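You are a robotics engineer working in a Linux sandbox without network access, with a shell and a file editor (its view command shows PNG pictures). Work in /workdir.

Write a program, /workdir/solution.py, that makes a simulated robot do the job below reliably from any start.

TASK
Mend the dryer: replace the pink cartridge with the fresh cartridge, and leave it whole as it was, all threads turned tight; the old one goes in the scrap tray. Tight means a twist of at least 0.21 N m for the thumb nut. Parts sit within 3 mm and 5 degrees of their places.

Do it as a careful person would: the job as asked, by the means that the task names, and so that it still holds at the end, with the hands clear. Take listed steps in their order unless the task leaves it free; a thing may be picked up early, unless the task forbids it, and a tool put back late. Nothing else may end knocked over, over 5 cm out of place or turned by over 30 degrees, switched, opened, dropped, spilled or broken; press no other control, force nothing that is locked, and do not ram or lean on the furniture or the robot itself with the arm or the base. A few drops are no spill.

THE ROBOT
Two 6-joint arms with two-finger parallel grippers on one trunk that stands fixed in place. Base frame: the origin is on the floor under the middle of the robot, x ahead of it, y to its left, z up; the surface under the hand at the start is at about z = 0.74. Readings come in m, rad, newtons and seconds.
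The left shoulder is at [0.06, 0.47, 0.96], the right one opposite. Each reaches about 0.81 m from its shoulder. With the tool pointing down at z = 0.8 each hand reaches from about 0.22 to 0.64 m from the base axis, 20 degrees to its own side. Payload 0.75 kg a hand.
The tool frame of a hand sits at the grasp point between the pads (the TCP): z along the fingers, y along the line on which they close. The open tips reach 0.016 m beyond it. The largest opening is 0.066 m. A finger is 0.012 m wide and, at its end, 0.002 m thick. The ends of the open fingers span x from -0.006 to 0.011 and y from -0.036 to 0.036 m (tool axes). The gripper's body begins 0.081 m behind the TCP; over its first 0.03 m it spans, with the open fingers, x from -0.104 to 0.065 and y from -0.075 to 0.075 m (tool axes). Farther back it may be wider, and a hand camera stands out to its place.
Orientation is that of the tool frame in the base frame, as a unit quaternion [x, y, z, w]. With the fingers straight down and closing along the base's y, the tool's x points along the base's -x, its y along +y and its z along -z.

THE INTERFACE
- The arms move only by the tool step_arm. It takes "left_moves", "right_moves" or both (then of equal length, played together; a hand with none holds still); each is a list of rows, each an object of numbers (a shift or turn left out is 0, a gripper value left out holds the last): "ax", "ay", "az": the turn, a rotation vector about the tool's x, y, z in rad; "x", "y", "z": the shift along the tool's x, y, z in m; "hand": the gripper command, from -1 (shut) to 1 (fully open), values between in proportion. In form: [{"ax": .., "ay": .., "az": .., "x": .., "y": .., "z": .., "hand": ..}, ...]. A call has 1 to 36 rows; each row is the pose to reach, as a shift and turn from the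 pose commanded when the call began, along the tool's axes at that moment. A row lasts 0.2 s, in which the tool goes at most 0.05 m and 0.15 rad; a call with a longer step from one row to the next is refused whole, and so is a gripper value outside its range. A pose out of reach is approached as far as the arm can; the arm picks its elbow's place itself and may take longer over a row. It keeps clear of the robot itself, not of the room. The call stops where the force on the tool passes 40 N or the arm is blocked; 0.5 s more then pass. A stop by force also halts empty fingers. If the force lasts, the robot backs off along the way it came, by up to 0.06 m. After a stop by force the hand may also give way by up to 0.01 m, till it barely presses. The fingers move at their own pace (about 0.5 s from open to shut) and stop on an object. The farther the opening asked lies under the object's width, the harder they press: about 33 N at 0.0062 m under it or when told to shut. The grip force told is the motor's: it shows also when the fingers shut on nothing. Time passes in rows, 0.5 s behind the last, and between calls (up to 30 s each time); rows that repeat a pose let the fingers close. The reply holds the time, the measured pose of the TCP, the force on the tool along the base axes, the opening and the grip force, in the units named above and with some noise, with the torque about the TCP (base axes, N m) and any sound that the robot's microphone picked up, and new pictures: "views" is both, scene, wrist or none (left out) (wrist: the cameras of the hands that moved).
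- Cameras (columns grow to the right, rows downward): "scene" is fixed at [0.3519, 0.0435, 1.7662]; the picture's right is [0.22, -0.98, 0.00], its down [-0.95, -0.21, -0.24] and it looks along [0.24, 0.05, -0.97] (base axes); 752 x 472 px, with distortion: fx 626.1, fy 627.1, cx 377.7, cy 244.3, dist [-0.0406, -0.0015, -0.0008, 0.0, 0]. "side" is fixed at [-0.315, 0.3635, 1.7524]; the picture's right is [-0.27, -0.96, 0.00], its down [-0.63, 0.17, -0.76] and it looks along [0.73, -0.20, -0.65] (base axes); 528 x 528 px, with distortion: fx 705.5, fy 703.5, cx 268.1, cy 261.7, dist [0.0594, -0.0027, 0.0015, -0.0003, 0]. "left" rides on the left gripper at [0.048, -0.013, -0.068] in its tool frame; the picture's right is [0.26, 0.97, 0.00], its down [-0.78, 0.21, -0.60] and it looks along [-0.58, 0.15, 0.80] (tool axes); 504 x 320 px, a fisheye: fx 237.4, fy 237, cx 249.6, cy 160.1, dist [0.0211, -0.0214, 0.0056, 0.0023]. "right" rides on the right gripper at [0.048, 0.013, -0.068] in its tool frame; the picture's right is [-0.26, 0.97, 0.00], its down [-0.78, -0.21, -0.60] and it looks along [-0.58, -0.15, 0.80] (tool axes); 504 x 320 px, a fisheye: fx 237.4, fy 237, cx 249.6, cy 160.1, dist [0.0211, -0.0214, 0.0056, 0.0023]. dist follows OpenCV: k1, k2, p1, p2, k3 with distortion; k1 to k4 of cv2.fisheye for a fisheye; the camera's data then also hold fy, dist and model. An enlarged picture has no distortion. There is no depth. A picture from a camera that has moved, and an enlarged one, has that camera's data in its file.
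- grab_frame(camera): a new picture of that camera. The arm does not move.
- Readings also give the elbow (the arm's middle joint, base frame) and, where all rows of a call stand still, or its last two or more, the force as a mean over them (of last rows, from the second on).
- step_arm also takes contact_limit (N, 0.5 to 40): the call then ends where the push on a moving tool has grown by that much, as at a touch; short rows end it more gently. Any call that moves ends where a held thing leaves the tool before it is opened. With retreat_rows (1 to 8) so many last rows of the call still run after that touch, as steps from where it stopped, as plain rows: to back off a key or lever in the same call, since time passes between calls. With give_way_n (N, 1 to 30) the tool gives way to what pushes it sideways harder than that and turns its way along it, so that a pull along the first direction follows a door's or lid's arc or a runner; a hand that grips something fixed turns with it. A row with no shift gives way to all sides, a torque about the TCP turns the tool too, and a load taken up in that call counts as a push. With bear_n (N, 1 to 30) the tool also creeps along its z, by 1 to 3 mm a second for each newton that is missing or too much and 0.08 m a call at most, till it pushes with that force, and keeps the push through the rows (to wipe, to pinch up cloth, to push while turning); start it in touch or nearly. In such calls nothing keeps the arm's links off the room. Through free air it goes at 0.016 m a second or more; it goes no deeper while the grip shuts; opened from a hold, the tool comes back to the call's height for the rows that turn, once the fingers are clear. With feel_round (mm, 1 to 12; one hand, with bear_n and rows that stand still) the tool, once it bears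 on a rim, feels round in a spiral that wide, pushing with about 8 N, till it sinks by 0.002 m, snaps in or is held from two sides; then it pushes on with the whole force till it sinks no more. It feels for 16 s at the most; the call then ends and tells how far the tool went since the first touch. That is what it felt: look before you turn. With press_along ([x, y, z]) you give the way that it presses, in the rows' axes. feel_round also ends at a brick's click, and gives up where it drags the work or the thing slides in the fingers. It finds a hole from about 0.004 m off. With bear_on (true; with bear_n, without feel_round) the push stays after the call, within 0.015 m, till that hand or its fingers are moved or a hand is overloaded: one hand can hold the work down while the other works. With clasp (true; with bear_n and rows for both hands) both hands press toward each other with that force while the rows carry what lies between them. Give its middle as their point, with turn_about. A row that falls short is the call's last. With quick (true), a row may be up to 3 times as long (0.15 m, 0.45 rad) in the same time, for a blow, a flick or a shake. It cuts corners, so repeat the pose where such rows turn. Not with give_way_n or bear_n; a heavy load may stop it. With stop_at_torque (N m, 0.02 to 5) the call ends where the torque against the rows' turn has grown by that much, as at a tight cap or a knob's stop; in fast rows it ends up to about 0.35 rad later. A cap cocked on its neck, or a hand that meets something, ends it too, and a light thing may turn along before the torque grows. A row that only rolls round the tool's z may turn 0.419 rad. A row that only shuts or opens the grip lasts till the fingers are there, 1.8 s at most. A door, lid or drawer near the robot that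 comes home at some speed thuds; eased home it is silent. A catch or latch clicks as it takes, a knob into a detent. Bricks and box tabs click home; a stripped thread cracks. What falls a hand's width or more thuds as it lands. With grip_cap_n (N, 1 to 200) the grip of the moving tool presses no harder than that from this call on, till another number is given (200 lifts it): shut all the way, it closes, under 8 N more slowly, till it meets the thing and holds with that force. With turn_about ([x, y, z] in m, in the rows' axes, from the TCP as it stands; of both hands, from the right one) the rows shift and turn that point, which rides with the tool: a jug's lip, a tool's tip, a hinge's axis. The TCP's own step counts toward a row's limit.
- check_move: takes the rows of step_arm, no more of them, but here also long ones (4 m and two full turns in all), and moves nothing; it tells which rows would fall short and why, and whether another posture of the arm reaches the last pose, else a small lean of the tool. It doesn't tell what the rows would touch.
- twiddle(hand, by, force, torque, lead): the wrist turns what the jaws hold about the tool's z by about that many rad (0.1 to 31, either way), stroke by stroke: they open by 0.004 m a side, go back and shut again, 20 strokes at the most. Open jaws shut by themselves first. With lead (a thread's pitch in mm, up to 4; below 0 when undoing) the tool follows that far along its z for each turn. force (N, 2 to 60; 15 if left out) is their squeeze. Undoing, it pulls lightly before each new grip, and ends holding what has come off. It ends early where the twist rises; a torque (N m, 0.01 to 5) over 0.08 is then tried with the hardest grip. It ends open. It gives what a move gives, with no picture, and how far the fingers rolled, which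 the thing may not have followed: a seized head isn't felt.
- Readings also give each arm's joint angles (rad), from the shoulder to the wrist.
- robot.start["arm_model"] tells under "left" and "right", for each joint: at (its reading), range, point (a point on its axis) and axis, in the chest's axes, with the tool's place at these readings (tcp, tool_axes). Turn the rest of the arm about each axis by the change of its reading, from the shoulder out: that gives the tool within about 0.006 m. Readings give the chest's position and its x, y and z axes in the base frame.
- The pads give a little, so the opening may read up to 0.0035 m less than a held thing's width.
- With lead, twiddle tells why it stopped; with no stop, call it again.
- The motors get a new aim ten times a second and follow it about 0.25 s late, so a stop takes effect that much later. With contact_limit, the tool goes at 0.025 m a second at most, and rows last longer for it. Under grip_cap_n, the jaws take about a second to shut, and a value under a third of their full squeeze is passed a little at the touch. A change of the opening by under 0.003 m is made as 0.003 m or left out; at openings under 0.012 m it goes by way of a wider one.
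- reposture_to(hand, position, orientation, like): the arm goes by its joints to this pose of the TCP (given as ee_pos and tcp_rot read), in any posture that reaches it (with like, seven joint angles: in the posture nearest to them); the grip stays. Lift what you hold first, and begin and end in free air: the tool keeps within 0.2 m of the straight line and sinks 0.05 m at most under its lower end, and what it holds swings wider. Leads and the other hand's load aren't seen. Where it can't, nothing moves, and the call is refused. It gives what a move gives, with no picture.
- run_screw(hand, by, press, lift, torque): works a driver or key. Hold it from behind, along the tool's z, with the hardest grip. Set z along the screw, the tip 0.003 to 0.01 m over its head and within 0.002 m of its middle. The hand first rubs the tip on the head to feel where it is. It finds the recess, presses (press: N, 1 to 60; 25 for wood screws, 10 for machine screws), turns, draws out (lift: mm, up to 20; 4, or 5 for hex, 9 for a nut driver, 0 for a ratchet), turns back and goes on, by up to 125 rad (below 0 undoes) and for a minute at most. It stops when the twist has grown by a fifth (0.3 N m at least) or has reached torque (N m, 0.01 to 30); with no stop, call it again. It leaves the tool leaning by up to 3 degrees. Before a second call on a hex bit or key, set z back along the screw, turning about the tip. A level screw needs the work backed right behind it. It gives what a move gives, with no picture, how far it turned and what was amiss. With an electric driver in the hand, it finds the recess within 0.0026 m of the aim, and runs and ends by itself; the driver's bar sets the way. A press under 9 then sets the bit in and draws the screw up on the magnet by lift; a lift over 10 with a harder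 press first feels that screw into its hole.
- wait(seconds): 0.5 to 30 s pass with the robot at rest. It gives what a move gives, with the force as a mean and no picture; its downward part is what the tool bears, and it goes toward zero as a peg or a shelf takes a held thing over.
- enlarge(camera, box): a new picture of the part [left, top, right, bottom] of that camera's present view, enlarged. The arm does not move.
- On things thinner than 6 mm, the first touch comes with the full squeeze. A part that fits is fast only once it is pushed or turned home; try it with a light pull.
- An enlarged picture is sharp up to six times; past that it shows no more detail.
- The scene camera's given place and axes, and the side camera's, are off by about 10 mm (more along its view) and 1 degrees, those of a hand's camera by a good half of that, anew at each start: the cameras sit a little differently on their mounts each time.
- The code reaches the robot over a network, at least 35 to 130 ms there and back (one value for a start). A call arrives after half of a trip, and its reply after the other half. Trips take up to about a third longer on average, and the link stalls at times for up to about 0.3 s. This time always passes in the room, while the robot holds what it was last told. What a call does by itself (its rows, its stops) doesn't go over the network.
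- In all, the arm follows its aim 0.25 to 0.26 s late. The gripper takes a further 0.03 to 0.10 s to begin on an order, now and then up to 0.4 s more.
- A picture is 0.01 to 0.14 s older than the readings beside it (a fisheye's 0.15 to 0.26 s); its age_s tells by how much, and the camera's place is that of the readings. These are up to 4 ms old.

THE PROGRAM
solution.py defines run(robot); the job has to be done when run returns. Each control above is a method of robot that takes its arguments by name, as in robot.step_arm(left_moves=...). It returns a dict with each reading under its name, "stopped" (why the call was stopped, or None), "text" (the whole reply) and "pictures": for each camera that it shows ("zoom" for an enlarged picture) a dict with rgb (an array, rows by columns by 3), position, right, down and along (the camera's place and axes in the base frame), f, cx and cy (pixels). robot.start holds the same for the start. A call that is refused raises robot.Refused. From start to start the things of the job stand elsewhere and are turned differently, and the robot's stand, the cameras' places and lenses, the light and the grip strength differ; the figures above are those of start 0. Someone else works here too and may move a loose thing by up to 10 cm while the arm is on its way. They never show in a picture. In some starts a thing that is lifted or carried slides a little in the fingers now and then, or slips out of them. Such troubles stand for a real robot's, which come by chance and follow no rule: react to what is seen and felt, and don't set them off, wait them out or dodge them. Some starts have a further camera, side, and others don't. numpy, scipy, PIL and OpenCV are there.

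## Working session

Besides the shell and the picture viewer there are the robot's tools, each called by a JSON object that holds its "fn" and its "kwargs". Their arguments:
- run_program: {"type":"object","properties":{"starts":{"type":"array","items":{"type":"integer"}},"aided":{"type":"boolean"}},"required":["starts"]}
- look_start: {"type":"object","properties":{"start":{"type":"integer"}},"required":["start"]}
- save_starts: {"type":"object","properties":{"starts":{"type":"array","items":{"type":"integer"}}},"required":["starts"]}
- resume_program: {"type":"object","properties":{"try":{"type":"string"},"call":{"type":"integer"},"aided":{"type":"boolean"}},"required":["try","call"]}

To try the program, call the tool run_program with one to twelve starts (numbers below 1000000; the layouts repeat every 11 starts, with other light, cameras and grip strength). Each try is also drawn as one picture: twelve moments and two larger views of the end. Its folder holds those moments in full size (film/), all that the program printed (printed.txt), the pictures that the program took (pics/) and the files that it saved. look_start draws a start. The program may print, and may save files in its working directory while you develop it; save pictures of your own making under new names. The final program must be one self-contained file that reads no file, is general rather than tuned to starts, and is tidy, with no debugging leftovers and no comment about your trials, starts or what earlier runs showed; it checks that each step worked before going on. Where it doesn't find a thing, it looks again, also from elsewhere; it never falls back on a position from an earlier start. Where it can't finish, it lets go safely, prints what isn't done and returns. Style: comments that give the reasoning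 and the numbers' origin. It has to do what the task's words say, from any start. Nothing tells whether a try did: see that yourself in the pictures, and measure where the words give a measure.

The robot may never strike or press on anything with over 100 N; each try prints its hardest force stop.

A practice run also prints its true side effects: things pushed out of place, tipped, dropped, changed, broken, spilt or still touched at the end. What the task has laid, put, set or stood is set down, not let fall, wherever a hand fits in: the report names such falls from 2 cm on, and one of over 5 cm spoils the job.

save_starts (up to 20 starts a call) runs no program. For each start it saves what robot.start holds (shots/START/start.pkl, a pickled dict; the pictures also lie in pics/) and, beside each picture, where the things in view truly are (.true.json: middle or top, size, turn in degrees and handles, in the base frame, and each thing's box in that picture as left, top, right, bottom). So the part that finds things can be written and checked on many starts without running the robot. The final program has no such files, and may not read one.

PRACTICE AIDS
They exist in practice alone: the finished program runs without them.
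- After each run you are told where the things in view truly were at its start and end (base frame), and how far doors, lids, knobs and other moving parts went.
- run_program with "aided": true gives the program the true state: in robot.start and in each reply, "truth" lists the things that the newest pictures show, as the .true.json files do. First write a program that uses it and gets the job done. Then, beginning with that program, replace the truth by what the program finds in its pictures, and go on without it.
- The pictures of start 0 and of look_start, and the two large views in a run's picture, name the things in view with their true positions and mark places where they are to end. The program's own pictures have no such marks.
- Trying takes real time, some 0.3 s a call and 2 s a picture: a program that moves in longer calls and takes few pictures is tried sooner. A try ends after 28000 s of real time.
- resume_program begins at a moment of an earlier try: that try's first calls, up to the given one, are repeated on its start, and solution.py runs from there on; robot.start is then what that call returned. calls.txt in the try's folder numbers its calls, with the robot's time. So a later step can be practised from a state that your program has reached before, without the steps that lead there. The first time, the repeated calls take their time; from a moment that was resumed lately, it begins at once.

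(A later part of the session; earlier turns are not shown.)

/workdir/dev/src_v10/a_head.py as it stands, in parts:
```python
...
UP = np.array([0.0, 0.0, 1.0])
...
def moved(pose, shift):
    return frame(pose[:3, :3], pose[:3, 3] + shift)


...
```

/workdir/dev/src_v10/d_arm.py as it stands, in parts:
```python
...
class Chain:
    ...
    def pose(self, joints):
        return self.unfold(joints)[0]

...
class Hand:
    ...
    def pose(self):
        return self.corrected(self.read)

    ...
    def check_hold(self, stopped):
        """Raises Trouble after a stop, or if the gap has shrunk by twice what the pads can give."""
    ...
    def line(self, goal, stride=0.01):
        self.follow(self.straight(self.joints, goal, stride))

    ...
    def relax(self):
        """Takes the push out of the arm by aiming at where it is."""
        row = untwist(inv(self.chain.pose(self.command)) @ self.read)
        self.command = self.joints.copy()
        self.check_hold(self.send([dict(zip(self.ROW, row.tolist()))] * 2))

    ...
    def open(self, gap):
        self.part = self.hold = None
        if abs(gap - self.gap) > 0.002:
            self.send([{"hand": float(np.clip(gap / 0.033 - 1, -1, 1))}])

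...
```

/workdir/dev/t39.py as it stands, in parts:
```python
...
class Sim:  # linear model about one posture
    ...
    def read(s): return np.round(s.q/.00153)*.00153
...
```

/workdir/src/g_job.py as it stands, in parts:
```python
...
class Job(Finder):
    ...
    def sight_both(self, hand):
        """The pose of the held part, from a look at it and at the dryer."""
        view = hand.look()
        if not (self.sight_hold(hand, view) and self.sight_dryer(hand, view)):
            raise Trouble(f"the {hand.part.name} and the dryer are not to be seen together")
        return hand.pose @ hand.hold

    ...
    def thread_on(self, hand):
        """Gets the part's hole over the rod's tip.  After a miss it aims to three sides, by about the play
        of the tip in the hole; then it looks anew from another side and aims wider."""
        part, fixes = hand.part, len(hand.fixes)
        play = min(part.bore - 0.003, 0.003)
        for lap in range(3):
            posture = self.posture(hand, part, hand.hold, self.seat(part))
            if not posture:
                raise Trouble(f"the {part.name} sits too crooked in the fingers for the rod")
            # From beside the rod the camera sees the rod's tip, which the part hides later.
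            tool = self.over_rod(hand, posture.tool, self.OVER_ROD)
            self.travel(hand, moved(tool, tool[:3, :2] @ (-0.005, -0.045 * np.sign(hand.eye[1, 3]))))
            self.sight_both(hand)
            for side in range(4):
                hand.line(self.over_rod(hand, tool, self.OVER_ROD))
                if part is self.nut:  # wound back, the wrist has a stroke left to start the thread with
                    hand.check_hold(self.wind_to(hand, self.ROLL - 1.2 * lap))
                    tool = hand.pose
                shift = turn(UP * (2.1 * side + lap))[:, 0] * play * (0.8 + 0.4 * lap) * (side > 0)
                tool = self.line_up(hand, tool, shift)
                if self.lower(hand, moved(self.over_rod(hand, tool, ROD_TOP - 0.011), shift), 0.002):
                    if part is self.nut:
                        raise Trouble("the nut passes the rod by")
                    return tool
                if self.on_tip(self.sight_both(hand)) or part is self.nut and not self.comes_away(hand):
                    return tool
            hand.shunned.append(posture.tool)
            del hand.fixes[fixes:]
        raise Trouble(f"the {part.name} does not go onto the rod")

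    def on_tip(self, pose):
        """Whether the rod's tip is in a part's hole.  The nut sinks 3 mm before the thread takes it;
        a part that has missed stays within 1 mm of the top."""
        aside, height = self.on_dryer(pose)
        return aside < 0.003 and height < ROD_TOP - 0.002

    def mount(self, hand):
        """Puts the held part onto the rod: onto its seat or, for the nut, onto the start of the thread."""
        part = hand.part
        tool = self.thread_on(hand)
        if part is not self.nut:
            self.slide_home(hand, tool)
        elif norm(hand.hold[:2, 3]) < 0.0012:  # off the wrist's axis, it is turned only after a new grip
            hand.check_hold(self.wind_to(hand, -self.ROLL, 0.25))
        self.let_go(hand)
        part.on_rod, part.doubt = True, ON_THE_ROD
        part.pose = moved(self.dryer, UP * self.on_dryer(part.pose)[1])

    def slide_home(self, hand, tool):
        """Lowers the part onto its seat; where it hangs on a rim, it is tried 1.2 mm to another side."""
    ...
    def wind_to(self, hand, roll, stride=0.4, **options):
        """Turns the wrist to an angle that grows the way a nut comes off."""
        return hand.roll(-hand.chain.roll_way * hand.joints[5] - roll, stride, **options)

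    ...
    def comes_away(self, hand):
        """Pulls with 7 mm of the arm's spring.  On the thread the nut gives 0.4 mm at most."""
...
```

```bash
cd /workdir && sed -n '520,690p' src/g_job.py; cat dev/t103.py; cat dev/mk.sh; ls dev | head -150 | tr '\n' ' '
```

```text
    # ---- the thread

    def wind_to(self, hand, roll, stride=0.4, **options):
        """Turns the wrist to an angle that grows the way a nut comes off."""
        return hand.roll(-hand.chain.roll_way * hand.joints[5] - roll, stride, **options)

    def centre_on_nut(self, hand, height):
        """Sets the open hand upright on the rod's axis, with the nut's foot at this height."""
        tool = frame(swing(hand.pose[:3, 2], -UP) @ hand.pose[:3, :3])
        hand.settle(moved(tool, self.dryer[:3, 3] + UP * (height + nominal_hold(self.nut, 0)[2, 3])))
        self.nut.pose = moved(self.dryer, UP * height)

    def comes_away(self, hand):
        """Pulls with 7 mm of the arm's spring.  On the thread the nut gives 0.4 mm at most."""
        start = hand.pose
        hand.line(moved(start, UP * 0.007))
        if hand.pose[2, 3] - start[2, 3] > 0.002:
            return True
        hand.relax()
        return False

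    def unscrew(self, hand):
        """Turns the nut off stroke by stroke, until it follows a light pull."""
        height = self.on_dryer(self.nut.pose)[1]
        for _ in range(14):  # it takes six turns, or seven strokes
            hand.open(self.nut.width + 0.012)
            hand.check_hold(self.wind_to(hand, -self.ROLL))
            self.centre_on_nut(hand, height)
            self.pinch(hand, self.nut)
            hand.check_hold(self.wind_to(hand, self.ROLL))
            if self.comes_away(hand):
                return
            height = min(height + self.PITCH * self.ROLL / np.pi, ROD_TOP - 0.002)
        raise Trouble("the nut does not come off")

    def regrip_nut(self, hand):
        """Winds the open hand back for a new stroke.  Tells the wrist's friction, read as it ran free."""
        hand.open(self.nut.width + 0.012)
        hand.check_hold(self.wind_to(hand, self.ROLL))
        friction = abs(hand.torque[2])
        self.sight_part(hand, self.nut)
        self.centre_on_nut(hand, self.on_dryer(self.nut.pose)[1])
        self.pinch(hand, self.nut)
        return friction

    def run_down(self, hand, frictions):
        """Turns the nut in whole strokes until the twist rises; tells whether it is then on its seat."""
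        for stroke in range(12):  # twice what the thread's length calls for
            frictions.append(self.regrip_nut(hand))
            above = self.on_dryer(self.nut.pose)[1] - self.nut.seat
            if above > 0.005:  # not yet a turn on the thread, which takes the nut only under a light push
                if stroke > 3:
                    return False
                self.lower(hand, moved(hand.pose, -UP * 0.01), 0.002)
            stopped = self.wind_to(hand, -self.ROLL, 0.25, stop_at_torque=0.2)
            hand.relax()
            if stopped and above < 0.0025:
                return True
        return False

    def turn_tight(self, hand, friction):
        """Turns on in steps of 0.07 rad, or 0.02 N m on the seat, and gives the greatest twist.
        Near 0.4 N m the fingers ride over the nut's corners; that shows in the gap and in the twist."""
        twists, gap, best = [0.0], hand.gap, 0.0
        for _ in range(39):  # half a stroke
            hand.check_hold(hand.roll(0.07))
            twists.append(hand.torque[2] - friction)
            best = max(best, np.mean(twists[-2:]))  # a single reading is 0.02 N m unsure
            if best >= self.AIM or hand.gap <= gap - 0.0012 or twists[-1] <= max(twists) - 0.1:
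                break
        return best

    def tighten(self, hand):
        """Tells whether the nut has come tight on its seat.  Where the fingers slip, they take a new grip."""
        frictions, best = [], 0.0
        for _ in range(5 if self.run_down(hand, frictions) else 0):
            frictions.append(self.regrip_nut(hand))
            best = max(best, self.turn_tight(hand, np.median(frictions)))
            if best >= self.AIM:
                break
        hand.open(self.opening(self.nut))
        hand.line(backed(hand.pose, self.standoff(self.nut)))
        return best > self.TIGHT

    # ---- the whole

    def carry(self, leg):
        if leg.place.kind == "rod":
            self.mount(leg.grip.hand)
        else:
            self.set_down(leg.grip.hand, leg.place)

    def get_clear(self, hand, part):
        """After a mishap: stands down what the hand still carries, or opens it and takes it up."""
        for _ in range(3):
            try:
                if hand.part and not part.on_rod:
                    held = hand.pose @ hand.hold
                    self.raise_part(hand, Place("rod" if self.on_dryer(held)[0] < 0.03 else "table", held))
                    self.carry(self.aside(part, [Grip(0, hand, 0, hand.hold, None)]))
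                elif hand.pose[2, 3] < hand.chain.shoulder[2] + 0.07:
                    hand.open(max(hand.gap, self.opening(part)))
                    hand.line(moved(hand.pose, UP * 0.04))
                return
            except Trouble as trouble:
                print(f"While getting clear: {trouble}")
        if hand.part:
            self.lower(hand, moved(hand.pose, UP * (TABLE_Z - hand.pose[2, 3])), 0.004)
            self.let_go(hand)

    def bring(self, part, goal):
        """Gets a part onto the "table", into the "tray" or onto the "rod", whatever happens on the way.
        A fall can cost four rounds, so there are enough for three."""
        for _ in range(14):
            sure = not part.lost or self.search(part) or goal == "tray"  # what is in doubt is put in place anew
            fixes = [len(hand.fixes) for hand in self.hands]
            try:
                if sure and self.place_of(part).kind == goal and (goal != "rod" or self.secure(part)):
                    return
                leg = self.plan(part, goal)
                if self.pick(part, leg.grip):
                    self.carry(leg)
            except Trouble as trouble:
                print(f"Trying again: {trouble}")
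                for hand, count in zip(self.hands, fixes):
                    self.get_clear(hand, part)
                    del hand.fixes[count:]  # they may stem from a false sighting
                part.lost, part.on_rod = True, False
        raise Trouble(f"the {part.name} would not go to the {goal}")

    def work(self):
        self.look_round()
        self.meet_dryer()
        self.map_room()
        while self.steps:
            self.bring(*self.steps[0])
            self.steps.pop(0)
        self.pink.lost = True  # this calls for a second look at it, since someone else works here too
        self.bring(self.pink, "tray")

    def withdraw(self):
        for hand in self.hands:
            try:
                self.hover(hand)
            except Trouble as trouble:
                print(f"The {hand.side} hand is not parked: {trouble}")


def run(robot):
    job = Job(robot)
    try:
        job.work()
    except (Trouble, robot.Refused) as trouble:
        print(f"Giving up: {trouble}")
        for part, goal in job.steps:
            print(f"Not done: the {part.name} to the {goal}")
    job.withdraw()
import pickle,glob,re,sys,numpy as np
rows=[]
for r in sorted(sum([glob.glob('/workdir/runs/%s*'%a) for a in sys.argv[1:]],[])):
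    L=pickle.load(open(r+'/log.pkl','rb')); ctx=''; prev=None
    for l in open(r+'/out.txt'):
        m=re.match(r'\[\d+ t\d+\] (\w+) (\S+)',l)
        if m: ctx=m.group(1)
        m=re.match(r'\s+\[(\d+)\] comes_away -> (\w+) (.*)',l)
        if m:
            n=int(m.group(1))-(m.group(2)=='False'); a=L[n-1]['rep'] if 'left_ee_pos' in L[n-1]['rep'] else L[n-2]['rep']; b=L[n]['rep']
            rows.append((ctx,m.group(2),(b['left_ee_pos'][2]-a['left_ee_pos'][2])*1e3,b['left_ft_force'][2],a['left_ft_force'][2],r[14:],n,m.group(3)))
for ctx in ('unscrew','mount'):
    for res in ('True','False'):
        x=np.array([r[2:5] for r in rows if r[0]==ctx and r[1]==res])
        if len(x): print(ctx,res,len(x),'rise',np.percentile(x[:,0],[0,5,50,95,100]).round(1),'F',np.percentile(x[:,1],[0,5,50,95,100]).round(1))
for r in rows:
    if r[0]=='mount': print(r[1],'%.1f %.1f %.1f'%r[2:5],*r[5:])
#!/bin/sh
# mk.sh [extra.py]: development build;  mk.sh final: the clean program
cd /workdir; if [ "$1" = final ]; then cat src/[a-z]_*.py > solution.py; else cat src/[a-z]_*.py dev/foot.py ${1:+dev/$1} > solution.py; fi; python3 -m py_compile solution.py
base.py bench0.pkl bench1.pkl bundle.py cal.py cart.pkl drop.py e1.py e10.py e11.pkl e11.py e12.pkl e12.py e13.py e2.py e20.py e3.py e30.py e4.py e5.py e6.py e7.py e8.py e9.py ed.py final_v10.py fing.pkl fit0.py fl.py foot.py hand0.py held.pkl j.py jack.pkl jl.py joint.py joints.pkl kin.py lib.py lid.pkl m.py mk.sh mos.py new0.pkl new1.pkl nut.pkl nutcol.pkl o.py o1.txt o2.txt p40.py p41.py p42.py p43.py p48.py p51.py p54.py p55.py p56.py p58.py p60.py p61.py p62.py p63.py p64.py p65.py p66.py p70.py p71.py p72.py p73.py r.py rec.py replay.py roll.pkl src_v1 src_v10 src_v2 src_v3 src_v4 src_v5 src_v6 src_v7 src_v8 src_v9 st.py t1.py t10.py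 t100.py t101.py t102.py t103.py t11.py t12.py t13.py t14.py t15.py t16.py t17.py t18.py t19.py t2.py t20.py t21.py t22.py t23.py t24.py t3.py t30.py t31.py t32.py t33.py t34.py t35.py t36.py t37.py t38.py t39.py t4.py t41.py t42.py t43.py t44.py t45.py t46.py t47.py t48.py t49.py t5.py t50.py t52.py t53.py t57.py t59.py t6.py t60.py t61.py t62.py t63.py t64.py t65.py t66.py t67.py t68.py t7.py t70.py t71.py t72.py t73.py t74.py 
```

```bash
cd /workdir/dev && export OMP_NUM_THREADS=1 && python3 t103.py 036 037 039 040 041 042 2>&1 | cut -c1-170 | head -60; cat foot.py | head -120
```

```text
unscrew True 44 rise [ 3.6  4.3  6.   8.8 11.9] F [-5.8 -5.6 -4.5 -2.   0.2]
unscrew False 308 rise [-0.1  0.1  0.3  0.5  1. ] F [-21.7 -19.8 -16.2 -10.8  -7.6]
mount True 2 rise [3.2 3.2 3.6 4.1 4.1] F [-4.9 -4.9 -4.9 -4.9 -4.9]
mount False 2 rise [0.2 0.3 0.8 1.4 1.5] F [-4.4 -4.4 -4.3 -4.2 -4.2]
True 3.2 -4.9 8.9 039_start30 480 foot [ -0.5  -0.2 147.2] tilt [-0.6  0.4] 
True 4.1 -4.9 6.6 041_start66 520 foot [ -0.2  -0.4 149.1] tilt [-0.7 -0. ] 
False 1.5 -4.4 10.1 041_start74 495 foot [  0.5  -0.6 147.2] tilt [-0.8 -0. ] 
False 0.2 -4.2 12.6 041_start75 431 foot [  0.5   0.5 144.6] tilt [-1.4  1.4] 


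# ================= development only
import pickle, sys, time, os, traceback
np.set_printoptions(precision=2, suppress=True, linewidth=190)
class Rec:
    def __init__(s, robot):
        s.r = robot; s.start = robot.start; s.Refused = robot.Refused; s.n = 0; s.log = []; s.truth = {}; s.clock = 0
        s._add('start', {}, robot.start)
    def _add(s, name, kw, rep):
        d = {k: v for k, v in rep.items() if k != 'pictures'}
        d['pictures'] = {c: {k: v for k, v in p.items() if k != 'rgb'} for c, p in rep.get('pictures', {}).items()}
        s.log.append(dict(n=s.n, name=name, kw=kw, rep=d, tag='')); s.clock = rep.get('clock', s.clock)
        if rep.get('stopped'): print('   [%d] STOP' % s.n, rep['stopped'])
        for k in rep:
            if 'sound' in k and rep[k]: print('   [%d] SOUND' % s.n, rep[k])
    def __getattr__(s, name):
        f = getattr(s.r, name)
        def g(**kw):
            s.n += 1; rep = f(**kw); s._add(name, kw, rep); return rep
        return g
REC = JOB = None
def _draw(view, shape, pose, blockers, label):
    if not hasattr(view, 'dbg'):
        view.dbg = np.ascontiguousarray((255 * (view.rgb / 255) ** .7).astype(np.uint8)); view.name = 'dbg/%03d.jpg' % REC.n; view.k = 0
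        cv2.putText(view.dbg, str(REC.n), (440, 14), 0, .5, (255, 255, 0), 1)
    rim = outline(view, shape, pose, blockers)
    if len(rim.points):
        px = view.project(apply(pose, rim.points)); o, m = edges_across(view, px, rim, 4)
        for q, w in zip(px, (m * np.exp(-.5 * o ** 2)).max(1)):
            cv2.circle(view.dbg, tuple(np.round(q * 8).astype(int)), 7, (0, 255, 0) if w > .3 else (255, 0, 0), -1, cv2.LINE_AA, 3)
    view.k += 1; cv2.putText(view.dbg, label, (4, 14 * view.k), 0, .45, (0, 0, 0), 1); cv2.imwrite(view.name, view.dbg[..., ::-1])
def _name(shape):
    for n, s in (('nut', NUT), ('lid', LID), ('jacket', JACKET), ('cart', CARTRIDGE), ('tray', TRAY)):
        if shape[0] is s[0]: return n
    return 'base' if shape[3:4] == BASE[3:4] else 'fingers' if len(shape) == 2 else 'dryer'
FITS = []
_match = match
def match(view, shape, expected, doubt, blockers=(), **k):
    f = _match(view, shape, expected, doubt, blockers, **k)
    if k.get('tries', 8):
        d = untwist(inv(expected) @ f.pose); d = np.r_[(f.pose - expected)[:3, 3] * 1000, np.degrees(angle_between(f.pose[:3, 2], expected[:3, 2]))]
        print('      [%d] fit %s %.2f' % (REC.n, _name(shape), f.score), d.round(1)); _draw(view, shape, f.pose, blockers, '%s %.2f' % (_name(shape), f.score))
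        FITS.append(dict(n=REC.n, name=_name(shape), pose=f.pose, score=f.score, expected=expected, doubt=doubt, held=len(blockers) == 1, bl=[(p, [(q.points, q.opaque) for q in s]) for p, s in blockers]))
    return f
_try = Job.try_pose; _best = {}
def try_pose(self, view, part, pose, leaning):
    s, p = _try(self, view, part, pose, leaning); n = view.__dict__.setdefault('n', REC.n)
    if s > _best.get(n, (-9,))[0]:
        _best[n] = (s, p, view, part)
    return s, p
Job.try_pose = try_pose
def _flush(j, part):
    for n, (s, p, view, part) in _best.items():
        print('      [%d] spot %s %.2f' % (n, part.name, s), (part.middle(p) * 1e3).round(0), 'tilt %.0f' % np.degrees(angle_between(p[:3, 2], UP)))
        k, REC.n = REC.n, n; _draw(view, part.shape(p), inv(view.pose) @ p, [], '%s %.2f' % (part.name, s)); REC.n = k
    _best.clear()
    return '%s %s tilt %.0f %s' % (j.place_of(part).kind, (part.middle() * 1e3).round(0), np.degrees(angle_between(part.pose[:3, 2], UP)), 'LEANING' * (part.doubt is LEANING))
def _fmt(a):
    if isinstance(a, Hand): return a.side[0].upper()
    if isinstance(a, Part): return a.name.split()[0]
    if isinstance(a, Leg): return 'Leg(%.2f %s %s)' % (a.cost, _fmt(a.grip), _fmt(a.place))
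    if isinstance(a, Grip): return '%s lean %.0f' % (a.hand.side, np.degrees(a.lean))
    if isinstance(a, Place): return a.kind + _fmt(a.pose)
    if isinstance(a, np.ndarray): return str((a[:3, 3] * 1000).round(1) if a.shape == (4, 4) else (a * 1000).round(1) if a.ndim == 1 else '')
    if isinstance(a, float): return '%.4f' % a
    if isinstance(a, (list, View)): return ''
    return str(a)
def _wrap(cls, name, after=None, before=False):
    f = getattr(cls, name, None)
    if f is None: return
    def g(self, *a, **k):
        if before: print('[%d t%.0f] %s' % (REC.n, REC.clock, name), *map(_fmt, a), flush=True)
        t = time.process_time(); r = f(self, *a, **k)
        if after: print('    [%d] %s ->' % (REC.n, name), _fmt(r), after(self, *a), '(%.0fs)' % (time.process_time() - t) if time.process_time() - t > 3 else '', flush=True)
        return r
    setattr(cls, name, g)
def _foot(j, h, *a):
    if not h.part: return 'tcp', ((h.pose[:3, 3] - j.dryer[:3, 3]) * 1000).round(1).tolist()
    P = h.pose @ h.hold; return 'foot %s tilt %s' % (((P[:3, 3] - j.dryer[:3, 3]) * 1000).round(1), np.degrees(P[:2, 2]).round(1))
for n in ('bring', 'pick', 'set_down', 'mount', 'search', 'unscrew', 'tighten', 'get_clear'): _wrap(Job, n, before=True)
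_wrap(Job, 'plan', lambda j, *a: ''); _wrap(Job, 'secure', lambda j, *a: ''); _wrap(Job, 'search', _flush); _wrap(Job, 'tighten', lambda j, *a: j.twist); _wrap(Job, 'tray_has_moved', lambda j: '')
_wrap(Job, 'sight_hold', lambda j, h, v: 'pinch %s tilt %s gap %.1f' % ((apply(h.hold, UP * h.part.grip) * 1000).round(1), np.degrees(h.hold[:2, 2]).round(1), h.gap * 1000))
_wrap(Job, 'sight_part', lambda j, h, p, *a: '%s %s tilt %.1f err %s' % (_fmt(p), ((p.pose[:3, 3] - j.dryer[:3, 3]) * 1000).round(1), np.degrees(angle_between(p.pose[:3, 2], UP)), (h.error * [1e3, 1e3, 1e3, 57.3, 57.3, 57.3]).round(1)))
_wrap(Job, 'sight_dryer', lambda j, h, *v: 'err %s' % (h.error * [1e3, 1e3, 1e3, 57.3, 57.3, 57.3]).round(2))
STEPS = []
_creep = Hand.creep
def creep(self, shift, point, pressing=False):
    a = apply(self.pose, point); _creep(self, shift, point, pressing); d = apply(self.pose, point) - a
    STEPS.append((shift, d))
Hand.creep = creep
_lower = Job.lower
def lower(self, hand, goal, stride):
    STEPS.clear(); return _lower(self, hand, goal, stride)
Job.lower = lower
_wrap(Job, 'lower', lambda j, h, *a: _foot(j, h) + ' dz ' + ' '.join('%.1f' % (-d[2] * 1e3) for s, d in STEPS) + ' lat ' + ' '.join('%.1f' % (norm(s[:2]) / .7 * 1e3) for s, d in STEPS))
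for n in ('line_up', 'comes_away', 'sight_both'): _wrap(Job, n, _foot)
_line = Hand.line
def line(self, *a):
    f = sys._getframe(1)
    if f.f_code.co_name == 'tighten': JOB.twist = f.f_locals['best']
    return _line(self, *a)
Hand.line = line
_run = run
def run(robot):
    global REC, JOB
    REC = Rec(robot); out = sys.stdout; sys.stdout = open('out.txt', 'w'); os.makedirs('dbg', exist_ok=True)
    init = Job.__init__
    def grab(self, r):
        global JOB
        JOB = self; init(self, r)
    Job.__init__ = grab
    bring = Job.bring
    def saving(self, part, goal):
        rs = self.robot; self.robot = self.left.robot = self.right.robot = None; sv = self.survey
        state = dict(parts=[(p.pose, p.on_rod, p.doubt) for p in self.parts], dryer=self.dryer, tray=self.tray, scene=self.scene, fixtures=[p.points for p in self.fixtures], foreign=np.packbits(self.foreign), clutter=np.packbits(self.clutter), covered=np.packbits(self.covered),
                     hands=[{k: getattr(h, k) for k in ('command', 'eye', 'eye_known', 'error', 'fixes')} for h in (self.left, self.right)], start=REC.start)
        self.robot = self.left.robot = self.right.robot = rs
        pickle.dump(state, open('state_%d.pkl' % REC.n, 'wb'))
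        if not os.path.exists('survey.pkl'): pickle.dump(dict(rgb=sv.view.rgb.astype(np.uint8), f=sv.view.f, cx=sv.view.centre[0], cy=sv.view.centre[1], position=sv.view.pose[:3, 3], right=sv.view.pose[:3, 0], down=sv.view.pose[:3, 1], along=sv.view.pose[:3, 2]), open('survey.pkl', 'wb'))
```

```bash
cd /workdir && sed -n '424,446p' src/g_job.py; sed -n '120,175p' src/g_job.py; for r in runs/04[01]*; do awk '/mount L|mount R/{m=1; buf=""} m{buf=buf"\n"$0} /tighten [LR]/{if(m){print FILENAME; n=split(buf,a,"\n"); for(i=n-8;i<=n;i++) if (a[i] ~ /lower|sight_both|sight_part/) print substr(a[i],1,130)}; m=0}' $r/out.txt; done | head -60
```

```text
    def over_rod(self, hand, tool, height):
        """The tool pose, turned as little as may be, that holds the part upright on the rod's axis."""
        return carried(tool, tool @ hand.hold, moved(self.dryer, UP * height))

    def sight_both(self, hand):
        """The pose of the held part, from a look at it and at the dryer."""
        view = hand.look()
        if not (self.sight_hold(hand, view) and self.sight_dryer(hand, view)):
            raise Trouble(f"the {hand.part.name} and the dryer are not to be seen together")
        return hand.pose @ hand.hold

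    def line_up(self, hand, tool, shift):
        """Brings the part's foot just over the rod, looking until the camera has nothing more to correct."""
        for _ in range(4):
            tool = self.over_rod(hand, tool, ROD_TOP + 0.006)
            hand.settle(moved(tool, shift), hand.hold[:3, 3], 0.001)
            believed = hand.pose @ hand.hold
            if norm((self.sight_both(hand) - believed)[:2, 3]) < 0.0005:
                break
        return tool

    def thread_on(self, hand):
        """Gets the part's hole over the rod's tip.  After a miss it aims to three sides, by about the play
        self.clutter = self.survey.foreign(known) & second.foreign(known) & table
        self.covered = self.survey.hidden([(part.pose, part.hull) for part in self.parts], 0.01)

    def sight_dryer(self, hand, view, but=None):
        """Corrects the hand's pose by the dryer.  The base's rounded edges can mislead in sunlight; once
        the lid is seated, which has only 0.5 mm of play, its near and sharp rims count as well."""
        mounted, shape = [part for part in self.parts if part.on_rod and part is not hand.part], BASE
        if self.lid in mounted and but is not self.lid:
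            mounted.remove(self.lid)
            shape = BASE + [piece.raised(self.lid.seat) for piece in LID]
        found = hand.sight(view, shape, self.dryer, np.zeros((6, 6)), [(part.pose, part.hull) for part in mounted])
        if found.score > SEEN + 0.05:
            hand.believe(found)
        return found.score > SEEN + 0.05

    def sight_part(self, hand, part):
        """Looks for a part where it should be, and takes the news.  A fit that puts the hand
        more than 25 mm off its readings is taken for a false one."""
        view = hand.look()
        if part.on_rod:
            self.sight_dryer(hand, view, part)
            part.pose = moved(self.dryer, UP * self.on_dryer(part.pose)[1])
        others = [(other.pose, other.hull) for other in self.parts
                  if other is not part and not (other.on_rod and part.on_rod)]
        # The small black nut shows its tilt poorly, and on the dryer the base's rims pass for a part's foot.
        vague = part.on_rod or part is self.nut and part.doubt is not LEANING and abs(part.pose[2, 2]) > 0.9
        found = hand.sight(view, part.shape(), part.pose, part.own_doubt(part.pose, part.doubt), others,
                           anchor=UP * 0.8 * part.height if vague else None)
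        if found.score < SEEN + 0.05 * bool(part.unproven) or norm(found.error[:3]) > 0.025:
            raise Trouble(f"the {part.name} is not where it was")
        if part is self.nut and part.unproven and not part.on_rod:
            if not collar_agrees(view, inv(hand.corrected(hand.read, found.error) @ hand.eye) @ found.pose):
                raise Trouble("the nut lies the other way round")
        hand.believe(found)
        if found.score > SURE + 0.1:
            part.unproven.clear()
        part.pose, part.doubt = found.pose, ON_THE_ROD if part.on_rod else SEEN_CLOSE

    def sight_hold(self, hand, view):
        """Measures how the part sits in the fingers: the pads centre it, but it can slide and swing between them.
        A long slide or a wide swing is rare, so it has to fit clearly better."""
        pads, best = frame(None, (0, 0, 0.013)), None
        about_pads = carry_over(inv(hand.hold) @ pads)
        for play, swung in [(1, 0), (3, 0)] + [(2, side * angle) for angle in (0.4, 0.7, 1.0) for side in (1, -1)]:
            if best and best.score > (CLEAR if swung else SURE):
                break
            doubt = spread(0.002 * play, 0.0007, 0.003 * play, 0.015, 0.06 * play, 0.01)
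            doubt = about_pads @ doubt @ about_pads.T + spread(0, 0, 0, 0, 0, 0.4)
            hold = pads @ frame(turn([0, swung, 0])) @ inv(pads) @ hand.hold
            fit = match(view, hand.part.shape(), inv(hand.eye) @ hold, doubt, hand.in_the_way()[:1], tries=16 * play)
            if not best or fit.score > best.score + 0.07:
                best = fit
        if best.score > SEEN:
            hand.hold = hand.eye @ best.pose
        return best.score > SEEN

runs/040_start55/out.txt
    [578] sight_both -> [555.5 232.9 882.2] foot [ -1.3   0.4 142.2] tilt [ 0.1 -0.4] 
    [585] sight_part -> None nut [ -0.4  -0.1 142.7] tilt 0.0 err [ 0.2 -1.  -1.2  1.3 -4.5 -0.1] 
runs/040_start56/out.txt
    [470] sight_both -> [553.1 229.4 882.7] foot [ -0.9   0.1 142.7] tilt [ 0.1 -0.3] 
    [477] sight_part -> None nut [ -0.2  -0.4 142.8] tilt 0.0 err [-2.2 -0.4 -4.1  7.2 -1.4  0.3] 
runs/040_start57/out.txt
    [536] sight_both -> [555.4 230.5 882.4] foot [ -0.3   0.3 142.4] tilt [ 0.2 -0.5] 
    [544] sight_part -> None nut [  0.8  -0.3 141.3] tilt 0.0 err [ 1.  -1.7 -1.6  2.7 -2.7 -0.5] 
runs/040_start58/out.txt
    [425] sight_both -> [448.7 330.1 882.6] foot [ -1.1   0.3 142.6] tilt [ 0.1 -0.2] 
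    [433] sight_part -> None nut [ -0.4   0.1 141.8] tilt 0.0 err [-1.  -3.6 -0.8  0.9  0.8  1.4] 
runs/040_start59/out.txt
    [544] sight_both -> [485.  297.2 882.6] foot [ -1.    0.4 142.6] tilt [-0.1 -0.2] 
    [552] sight_part -> None nut [ -0.3   0.1 141.7] tilt 0.0 err [-0.3 -0.6 -0.7  1.3  0.5 -2.5] 
runs/040_start60/out.txt
    [501] sight_both -> [556.7 231.3 882.3] foot [ -1.3   0.4 142.3] tilt [ 0.4 -0.1] 
    [508] sight_part -> None nut [ -0.3  -0.1 142.8] tilt 0.0 err [ 0.2  1.1 -0.3 -2.2 -0.9  0.2] 
runs/040_start61/out.txt
    [465] sight_both -> [484.8 298.  882.3] foot [ -1.2   0.5 142.3] tilt [-0.2 -0.3] 
    [473] sight_part -> None nut [ -0.1   0.1 141.5] tilt 0.0 err [-0.5 -0.6  0.   0.1  0.4 -0.2] 
runs/040_start62/out.txt
    [490] sight_both -> [554.8 303.  882.6] foot [ -1.2   0.1 142.6] tilt [ 0.  -0.2] 
    [498] sight_part -> None nut [ -0.3  -0.1 141.5] tilt 0.0 err [-0.6  2.3 -2.5  4.9 -2.1 -0.4] 
runs/040_start63/out.txt
    [497] sight_both -> [521.7 268.9 882.4] foot [ -1.3   0.7 142.4] tilt [ 0.2 -0.4] 
    [505] sight_part -> None nut [ -0.2   0.1 141.6] tilt 0.0 err [ 0.1  1.5  0.1 -2.4 -1.5  2. ] 
runs/040_start64/out.txt
    [417] sight_both -> [484.4 302.4 882.4] foot [ -1.    0.5 142.4] tilt [-0.2 -0.3] 
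    [425] sight_part -> None nut [ -0.2   0.1 141.5] tilt 0.0 err [-3.2  0.3 -0.4 -5.  -0.4  1.6] 
runs/040_start65/out.txt
    [470] sight_both -> [519.9 262.5 882.5] foot [ -1.1   0.6 142.5] tilt [-0.5 -0.4] 
    [478] sight_part -> None nut [ -0.1   0.2 141.3] tilt 0.0 err [-0.2  0.4 -0.8  0.4  0.5 -0.3] 
runs/040_start70/out.txt
    [468] sight_both -> [484.5 300.  882.7] foot [ -1.    0.4 142.7] tilt [-0.4 -0.3] 
    [476] sight_part -> None nut [ -0.1   0.2 141.6] tilt 0.0 err [-0.7  2.4 -0.7  1.1  0.9 -0.9] 
runs/041_start66/out.txt
    [535] sight_both -> [555.2 233.9 882.3] foot [ -1.2   1.  142.3] tilt [-0.3  0.2] 
    [543] sight_part -> None nut [  0.1   0.4 141.4] tilt 0.0 err [-0.2  0.2 -0.7  1.5 -4.  -0. ] 
runs/041_start67/out.txt
    [483] sight_both -> [554.6 228.7 882.8] foot [ -0.3  -0.3 142.8] tilt [-0.2 -0.6] 
    [490] sight_part -> None nut [  0.2  -0.5 141.9] tilt 0.0 err [-0.5 -1.  -4.8  7.  -1.8 -0.3] 
runs/041_start68/out.txt
    [515] sight_both -> [552.5 232.8 882.3] foot [ -0.5   0.4 142.3] tilt [ 0.5 -0.6] 
    [523] sight_part -> None nut [  0.6  -0.2 141.2] tilt 0.0 err [-1.5  0.7 -3.   2.7 -2.4  0.4] 
runs/041_start69/out.txt
    [406] sight_both -> [448.1 332.2 882.3] foot [ -1.4   0.6 142.3] tilt [ 0.2 -0.2] 
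    [413] sight_part -> None nut [ -0.2   0.3 142.7] tilt 0.0 err [-1.2 -1.6 -0.5  0.7  0.3  2.4] 
runs/041_start71/out.txt
    [537] sight_both -> [557.  231.6 882.8] foot [ -0.3   0.2 142.8] tilt [ 0.  -0.4] 
    [545] sight_part -> None nut [  0.3  -0.1 141.7] tilt 0.0 err [ 0.2  1.9  0.  -3.2 -0.5  0.4] 
runs/041_start72/out.txt
    [472] sight_both -> [485.4 296.7 882.4] foot [ -1.5   0.5 142.4] tilt [ 0.3 -0.8] (4s)
    [479] sight_part -> None nut [ -0.2  -0.1 142.6] tilt 0.0 err [ 0.3 -2.  -0.2 -0.2  0.3 -0.2] 
runs/041_start73/out.txt
    [440] sight_both -> [553.5 300.6 882.1] foot [ -1.1   0.5 142.1] tilt [-0.2 -0.1] 
    [447] sight_part -> None nut [ -0.2   0.2 142.5] tilt 0.0 err [-2.  -0.3 -2.1  5.  -1.9 -1.2] 
runs/041_start74/out.txt
    [494] sight_both -> [524.1 265.8 885.4] foot [  1.8   0.7 145.4] tilt [-0.9  0.3] 
    [504] sight_part -> None nut [ -0.2  -0.4 142.8] tilt 0.0 err [-0.7 -2.6  0.1 -2.4 -1.2  1.2] 
```

```bash
cd /workdir && cat dev/ed.py && cat > dev/p80.py <<'EOF'
import re
p='/workdir/src/g_job.py'; s=open(p).read()
def sub(a,b):
    global s
    assert s.count(a)==1,(s.count(a),a); s=s.replace(a,b)
sub('''                if self.on_tip(self.sight_both(hand)) or part is self.nut and not self.comes_away(hand):
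                    return tool
''','''                seen_on = self.on_tip(self.sight_both(hand))
                if self.start_thread(hand, seen_on) if part is self.nut else seen_on:
                    return tool
                tool = hand.pose
''')
sub('''        if part is not self.nut:
            self.slide_home(hand, tool)
        elif norm(hand.hold[:2, 3]) < 0.0012:  # off the wrist's axis, it is turned only after a new grip
            hand.check_hold(self.wind_to(hand, -self.ROLL, 0.25))
''','''        if part is not self.nut:
            self.slide_home(hand, tool)
''')
sub('''        """Pulls with 7 mm of the arm's spring.  On the thread the nut gives 0.4 mm at most."""
        start = hand.pose
        hand.line(moved(start, UP * 0.007))
        if hand.pose[2, 3] - start[2, 3] > 0.002:
            return True
        hand.relax()
        return False
''','''        """Pulls with the arm's spring, 7 mm at a time, until the nut follows or holds back harder
        than the joints' friction can.  On the thread it gives 1 mm at most."""
        hand.relax()
        start = hand.pose
        for _ in range(3):
            hand.line(moved(start, UP * 0.007))
            if hand.pose[2, 3] - start[2, 3] > 0.002:
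                return True
            if hand.borne < -8:
                break
        hand.relax()
        return False

    def start_thread(self, hand, seen_on):
        """Gives the nut on the rod's tip its first stroke, and tells whether it is safe to let go of it."""
        if not seen_on and self.comes_away(hand):
            return False
        if norm(hand.hold[:2, 3]) > 0.0012:  # off the wrist's axis, it is turned only after a new grip
            return True
        hand.check_hold(self.wind_to(hand, -self.ROLL, 0.25))
        return not self.comes_away(hand)
''')
open(p,'w').write(s)
EOF
python3 dev/p80.py && sh dev/mk.sh && diff -r src dev/src_v10 | head -70
```

```text
def sub(p,a,b):
    p='/workdir/src/'+p if '/' not in p else p
    s=open(p).read(); assert s.count(a)==1,(p,a,s.count(a)); open(p,'w').write(s.replace(a,b))
def between(p,a,b,new):
    """replace from the start of a up to (not including) b"""
    p='/workdir/src/'+p if '/' not in p else p
    s=open(p).read(); assert s.count(a)==1,(p,a,s.count(a)); i=s.index(a); j=s.index(b,i+1) if b else len(s); open(p,'w').write(s[:i]+new+s[j:])
diff -r src/g_job.py dev/src_v10/g_job.py
469,470c469
<                 seen_on = self.on_tip(self.sight_both(hand))
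<                 if self.start_thread(hand, seen_on) if part is self.nut else seen_on:
---
>                 if self.on_tip(self.sight_both(hand)) or part is self.nut and not self.comes_away(hand):
472d470
<                 tool = hand.pose
488a487,488
>         elif norm(hand.hold[:2, 3]) < 0.0012:  # off the wrist's axis, it is turned only after a new grip
>             hand.check_hold(self.wind_to(hand, -self.ROLL, 0.25))
533,535c533
<         """Pulls with the arm's spring, 7 mm at a time, until the nut follows or holds back harder
<         than the joints' friction can.  On the thread it gives 1 mm at most."""
<         hand.relax()
---
>         """Pulls with 7 mm of the arm's spring.  On the thread the nut gives 0.4 mm at most."""
537,542c535,537
<         for _ in range(3):
<             hand.line(moved(start, UP * 0.007))
<             if hand.pose[2, 3] - start[2, 3] > 0.002:
<                 return True
<             if hand.borne < -8:
<                 break
---
>         hand.line(moved(start, UP * 0.007))
>         if hand.pose[2, 3] - start[2, 3] > 0.002:
>             return True
545,553d539
< 
<     def start_thread(self, hand, seen_on):
<         """Gives the nut on the rod's tip its first stroke, and tells whether it is safe to let go of it."""
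<         if not seen_on and self.comes_away(hand):
<             return False
<         if norm(hand.hold[:2, 3]) > 0.0012:  # off the wrist's axis, it is turned only after a new grip
<             return True
<         hand.check_hold(self.wind_to(hand, -self.ROLL, 0.25))
<         return not self.comes_away(hand)
```

```bash
cd /workdir && grep -n "ROD_TOP =" src/*.py; grep -n -B6 -A3 "\[578\] sight_both" runs/040_start55/out.txt | cut -c1-150; sed -n '574,586p' runs/040_start55/calls.txt | cut -c1-160
cat > solution.py <<'EOF'
def run(robot):
    def show(r, tag):
        print(tag, r["left_ee_pos"], r["left_ft_force"], r["left_finger_gap"])
    show(robot.wait(seconds=0.5), "start")
    for i in range(8):
        show(robot.step_arm(left_moves=[{"z": -0.004}] * 2), f"up {4 * i + 4}")
EOF
```

```text
292-    [567] line_up -> [557.5 231.5 913.9] foot [  0.3  -0.2 152. ] tilt [0.5 0.1] (4s)
293-    [576] lower -> False foot [ -1.   -0.1 142.1] tilt [0.4 0.1] dz 1.1 0.1 3.3 1.3 2.6 1.5 0.1 -0.1 -0.0 lat 0.4 0.7 1.1 0.2 0.4 0.9 1.3 1.2 1.1 
294-      [578] fit nut 0.55 [-0.2  0.4  0.1  0.6]
295-    [578] sight_hold -> True pinch [-1.6  0.2 15.8] tilt [-0.1 -0.9] gap 30.8 
296-      [578] fit base 0.52 [-0.1 -0.2 -0.2  0.1]
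297-    [578] sight_dryer -> True err [-0.25 -0.69 -1.42  1.64 -3.87 -0.53] 
298:    [578] sight_both -> [555.5 232.9 882.2] foot [ -1.3   0.4 142.2] tilt [ 0.1 -0.4] 
299-      [585] fit base 0.52 [ 0.3 -0.2  0.1  0.1]
300-    [585] sight_dryer -> True err [ 0.09 -0.98 -1.18  1.34 -4.45 -0.06] 
301-      [585] fit nut 0.60 [-0.1  0.  -0.5  1. ]
574 975.0 s step_arm
575 976.0 s step_arm
576 977.0 s step_arm
577 978.2 s wait
578 978.3 s enlarge
579 981.0 s step_arm
580 982.0 s step_arm
581 983.6 s step_arm
582 989.4 s step_arm
583 991.8 s step_arm
584 993.0 s wait
585 993.1 s enlarge
586 995.4 s step_arm
```

{"fn": "resume_program", "kwargs": {"try": "040_start55", "call": 578}}

```text
start 55: the program ran to its end; ended at 988 s after 9 calls; force stops 0; side effects: dryer nut is still touched; picture: runs/048_start55/film.png
truly, at the start (base frame, m): fresh cartridge middle [0.66, 0.149, 0.777], turned 43.0 degrees; clear jacket middle [0.556, 0.228, 0.809], turned -45.0 degrees; dryer lid middle [0.556, 0.228, 0.862], turned -45.0 degrees; thumb nut middle [0.556, 0.228, 0.884], turned -45.0 degrees; pink cartridge middle [0.556, 0.228, 0.808], turned -45.0 degrees; gel tray top [0.602, -0.074, 0.744], turned -33.0 degrees; scrap tray middle [0.602, -0.074, 0.757], turned -33.0 degrees
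truly, at the end (base frame, m): fresh cartridge middle [0.556, 0.228, 0.808], turned 33.0 degrees; clear jacket middle [0.556, 0.228, 0.809], turned -49.0 degrees; dryer lid middle [0.557, 0.228, 0.862], turned -48.0 degrees; thumb nut middle [0.561, 0.229, 0.917], turned 39.0 degrees; pink cartridge middle [0.602, -0.075, 0.781], turned -101.0 degrees; gel tray top [0.602, -0.074, 0.744], turned -33.0 degrees; leaflet middle [0.773, 0.352, 0.873], turned -54.0 degrees; scrap tray middle [0.602, -0.074, 0.757], turned -33.0 degrees
start [0.5568, 0.2323, 0.9053] [-14.0, 5.7, 3.3] 0.0308
up 4 [0.5568, 0.2322, 0.9054] [-18.5, 6.9, -0.2] 0.0308
up 8 [0.5569, 0.2321, 0.9055] [-18.9, 7.5, -2.9] 0.0308
up 12 [0.5584, 0.2321, 0.9083] [-11.2, 3.2, -2.5] 0.0308
up 16 [0.5602, 0.2331, 0.9123] [-10.8, 3.8, -3.5] 0.0308
up 20 [0.5607, 0.2327, 0.9175] [-12.4, 5.3, -3.5] 0.0308
up 24 [0.5611, 0.2326, 0.9226] [-12.5, 6.3, -3.1] 0.0308
up 28 [0.5613, 0.2327, 0.927] [-13.1, 6.1, -2.9] 0.0308
up 32 [0.5617, 0.2326, 0.9317] [-15.3, 6.2, -3.9] 0.0308
```

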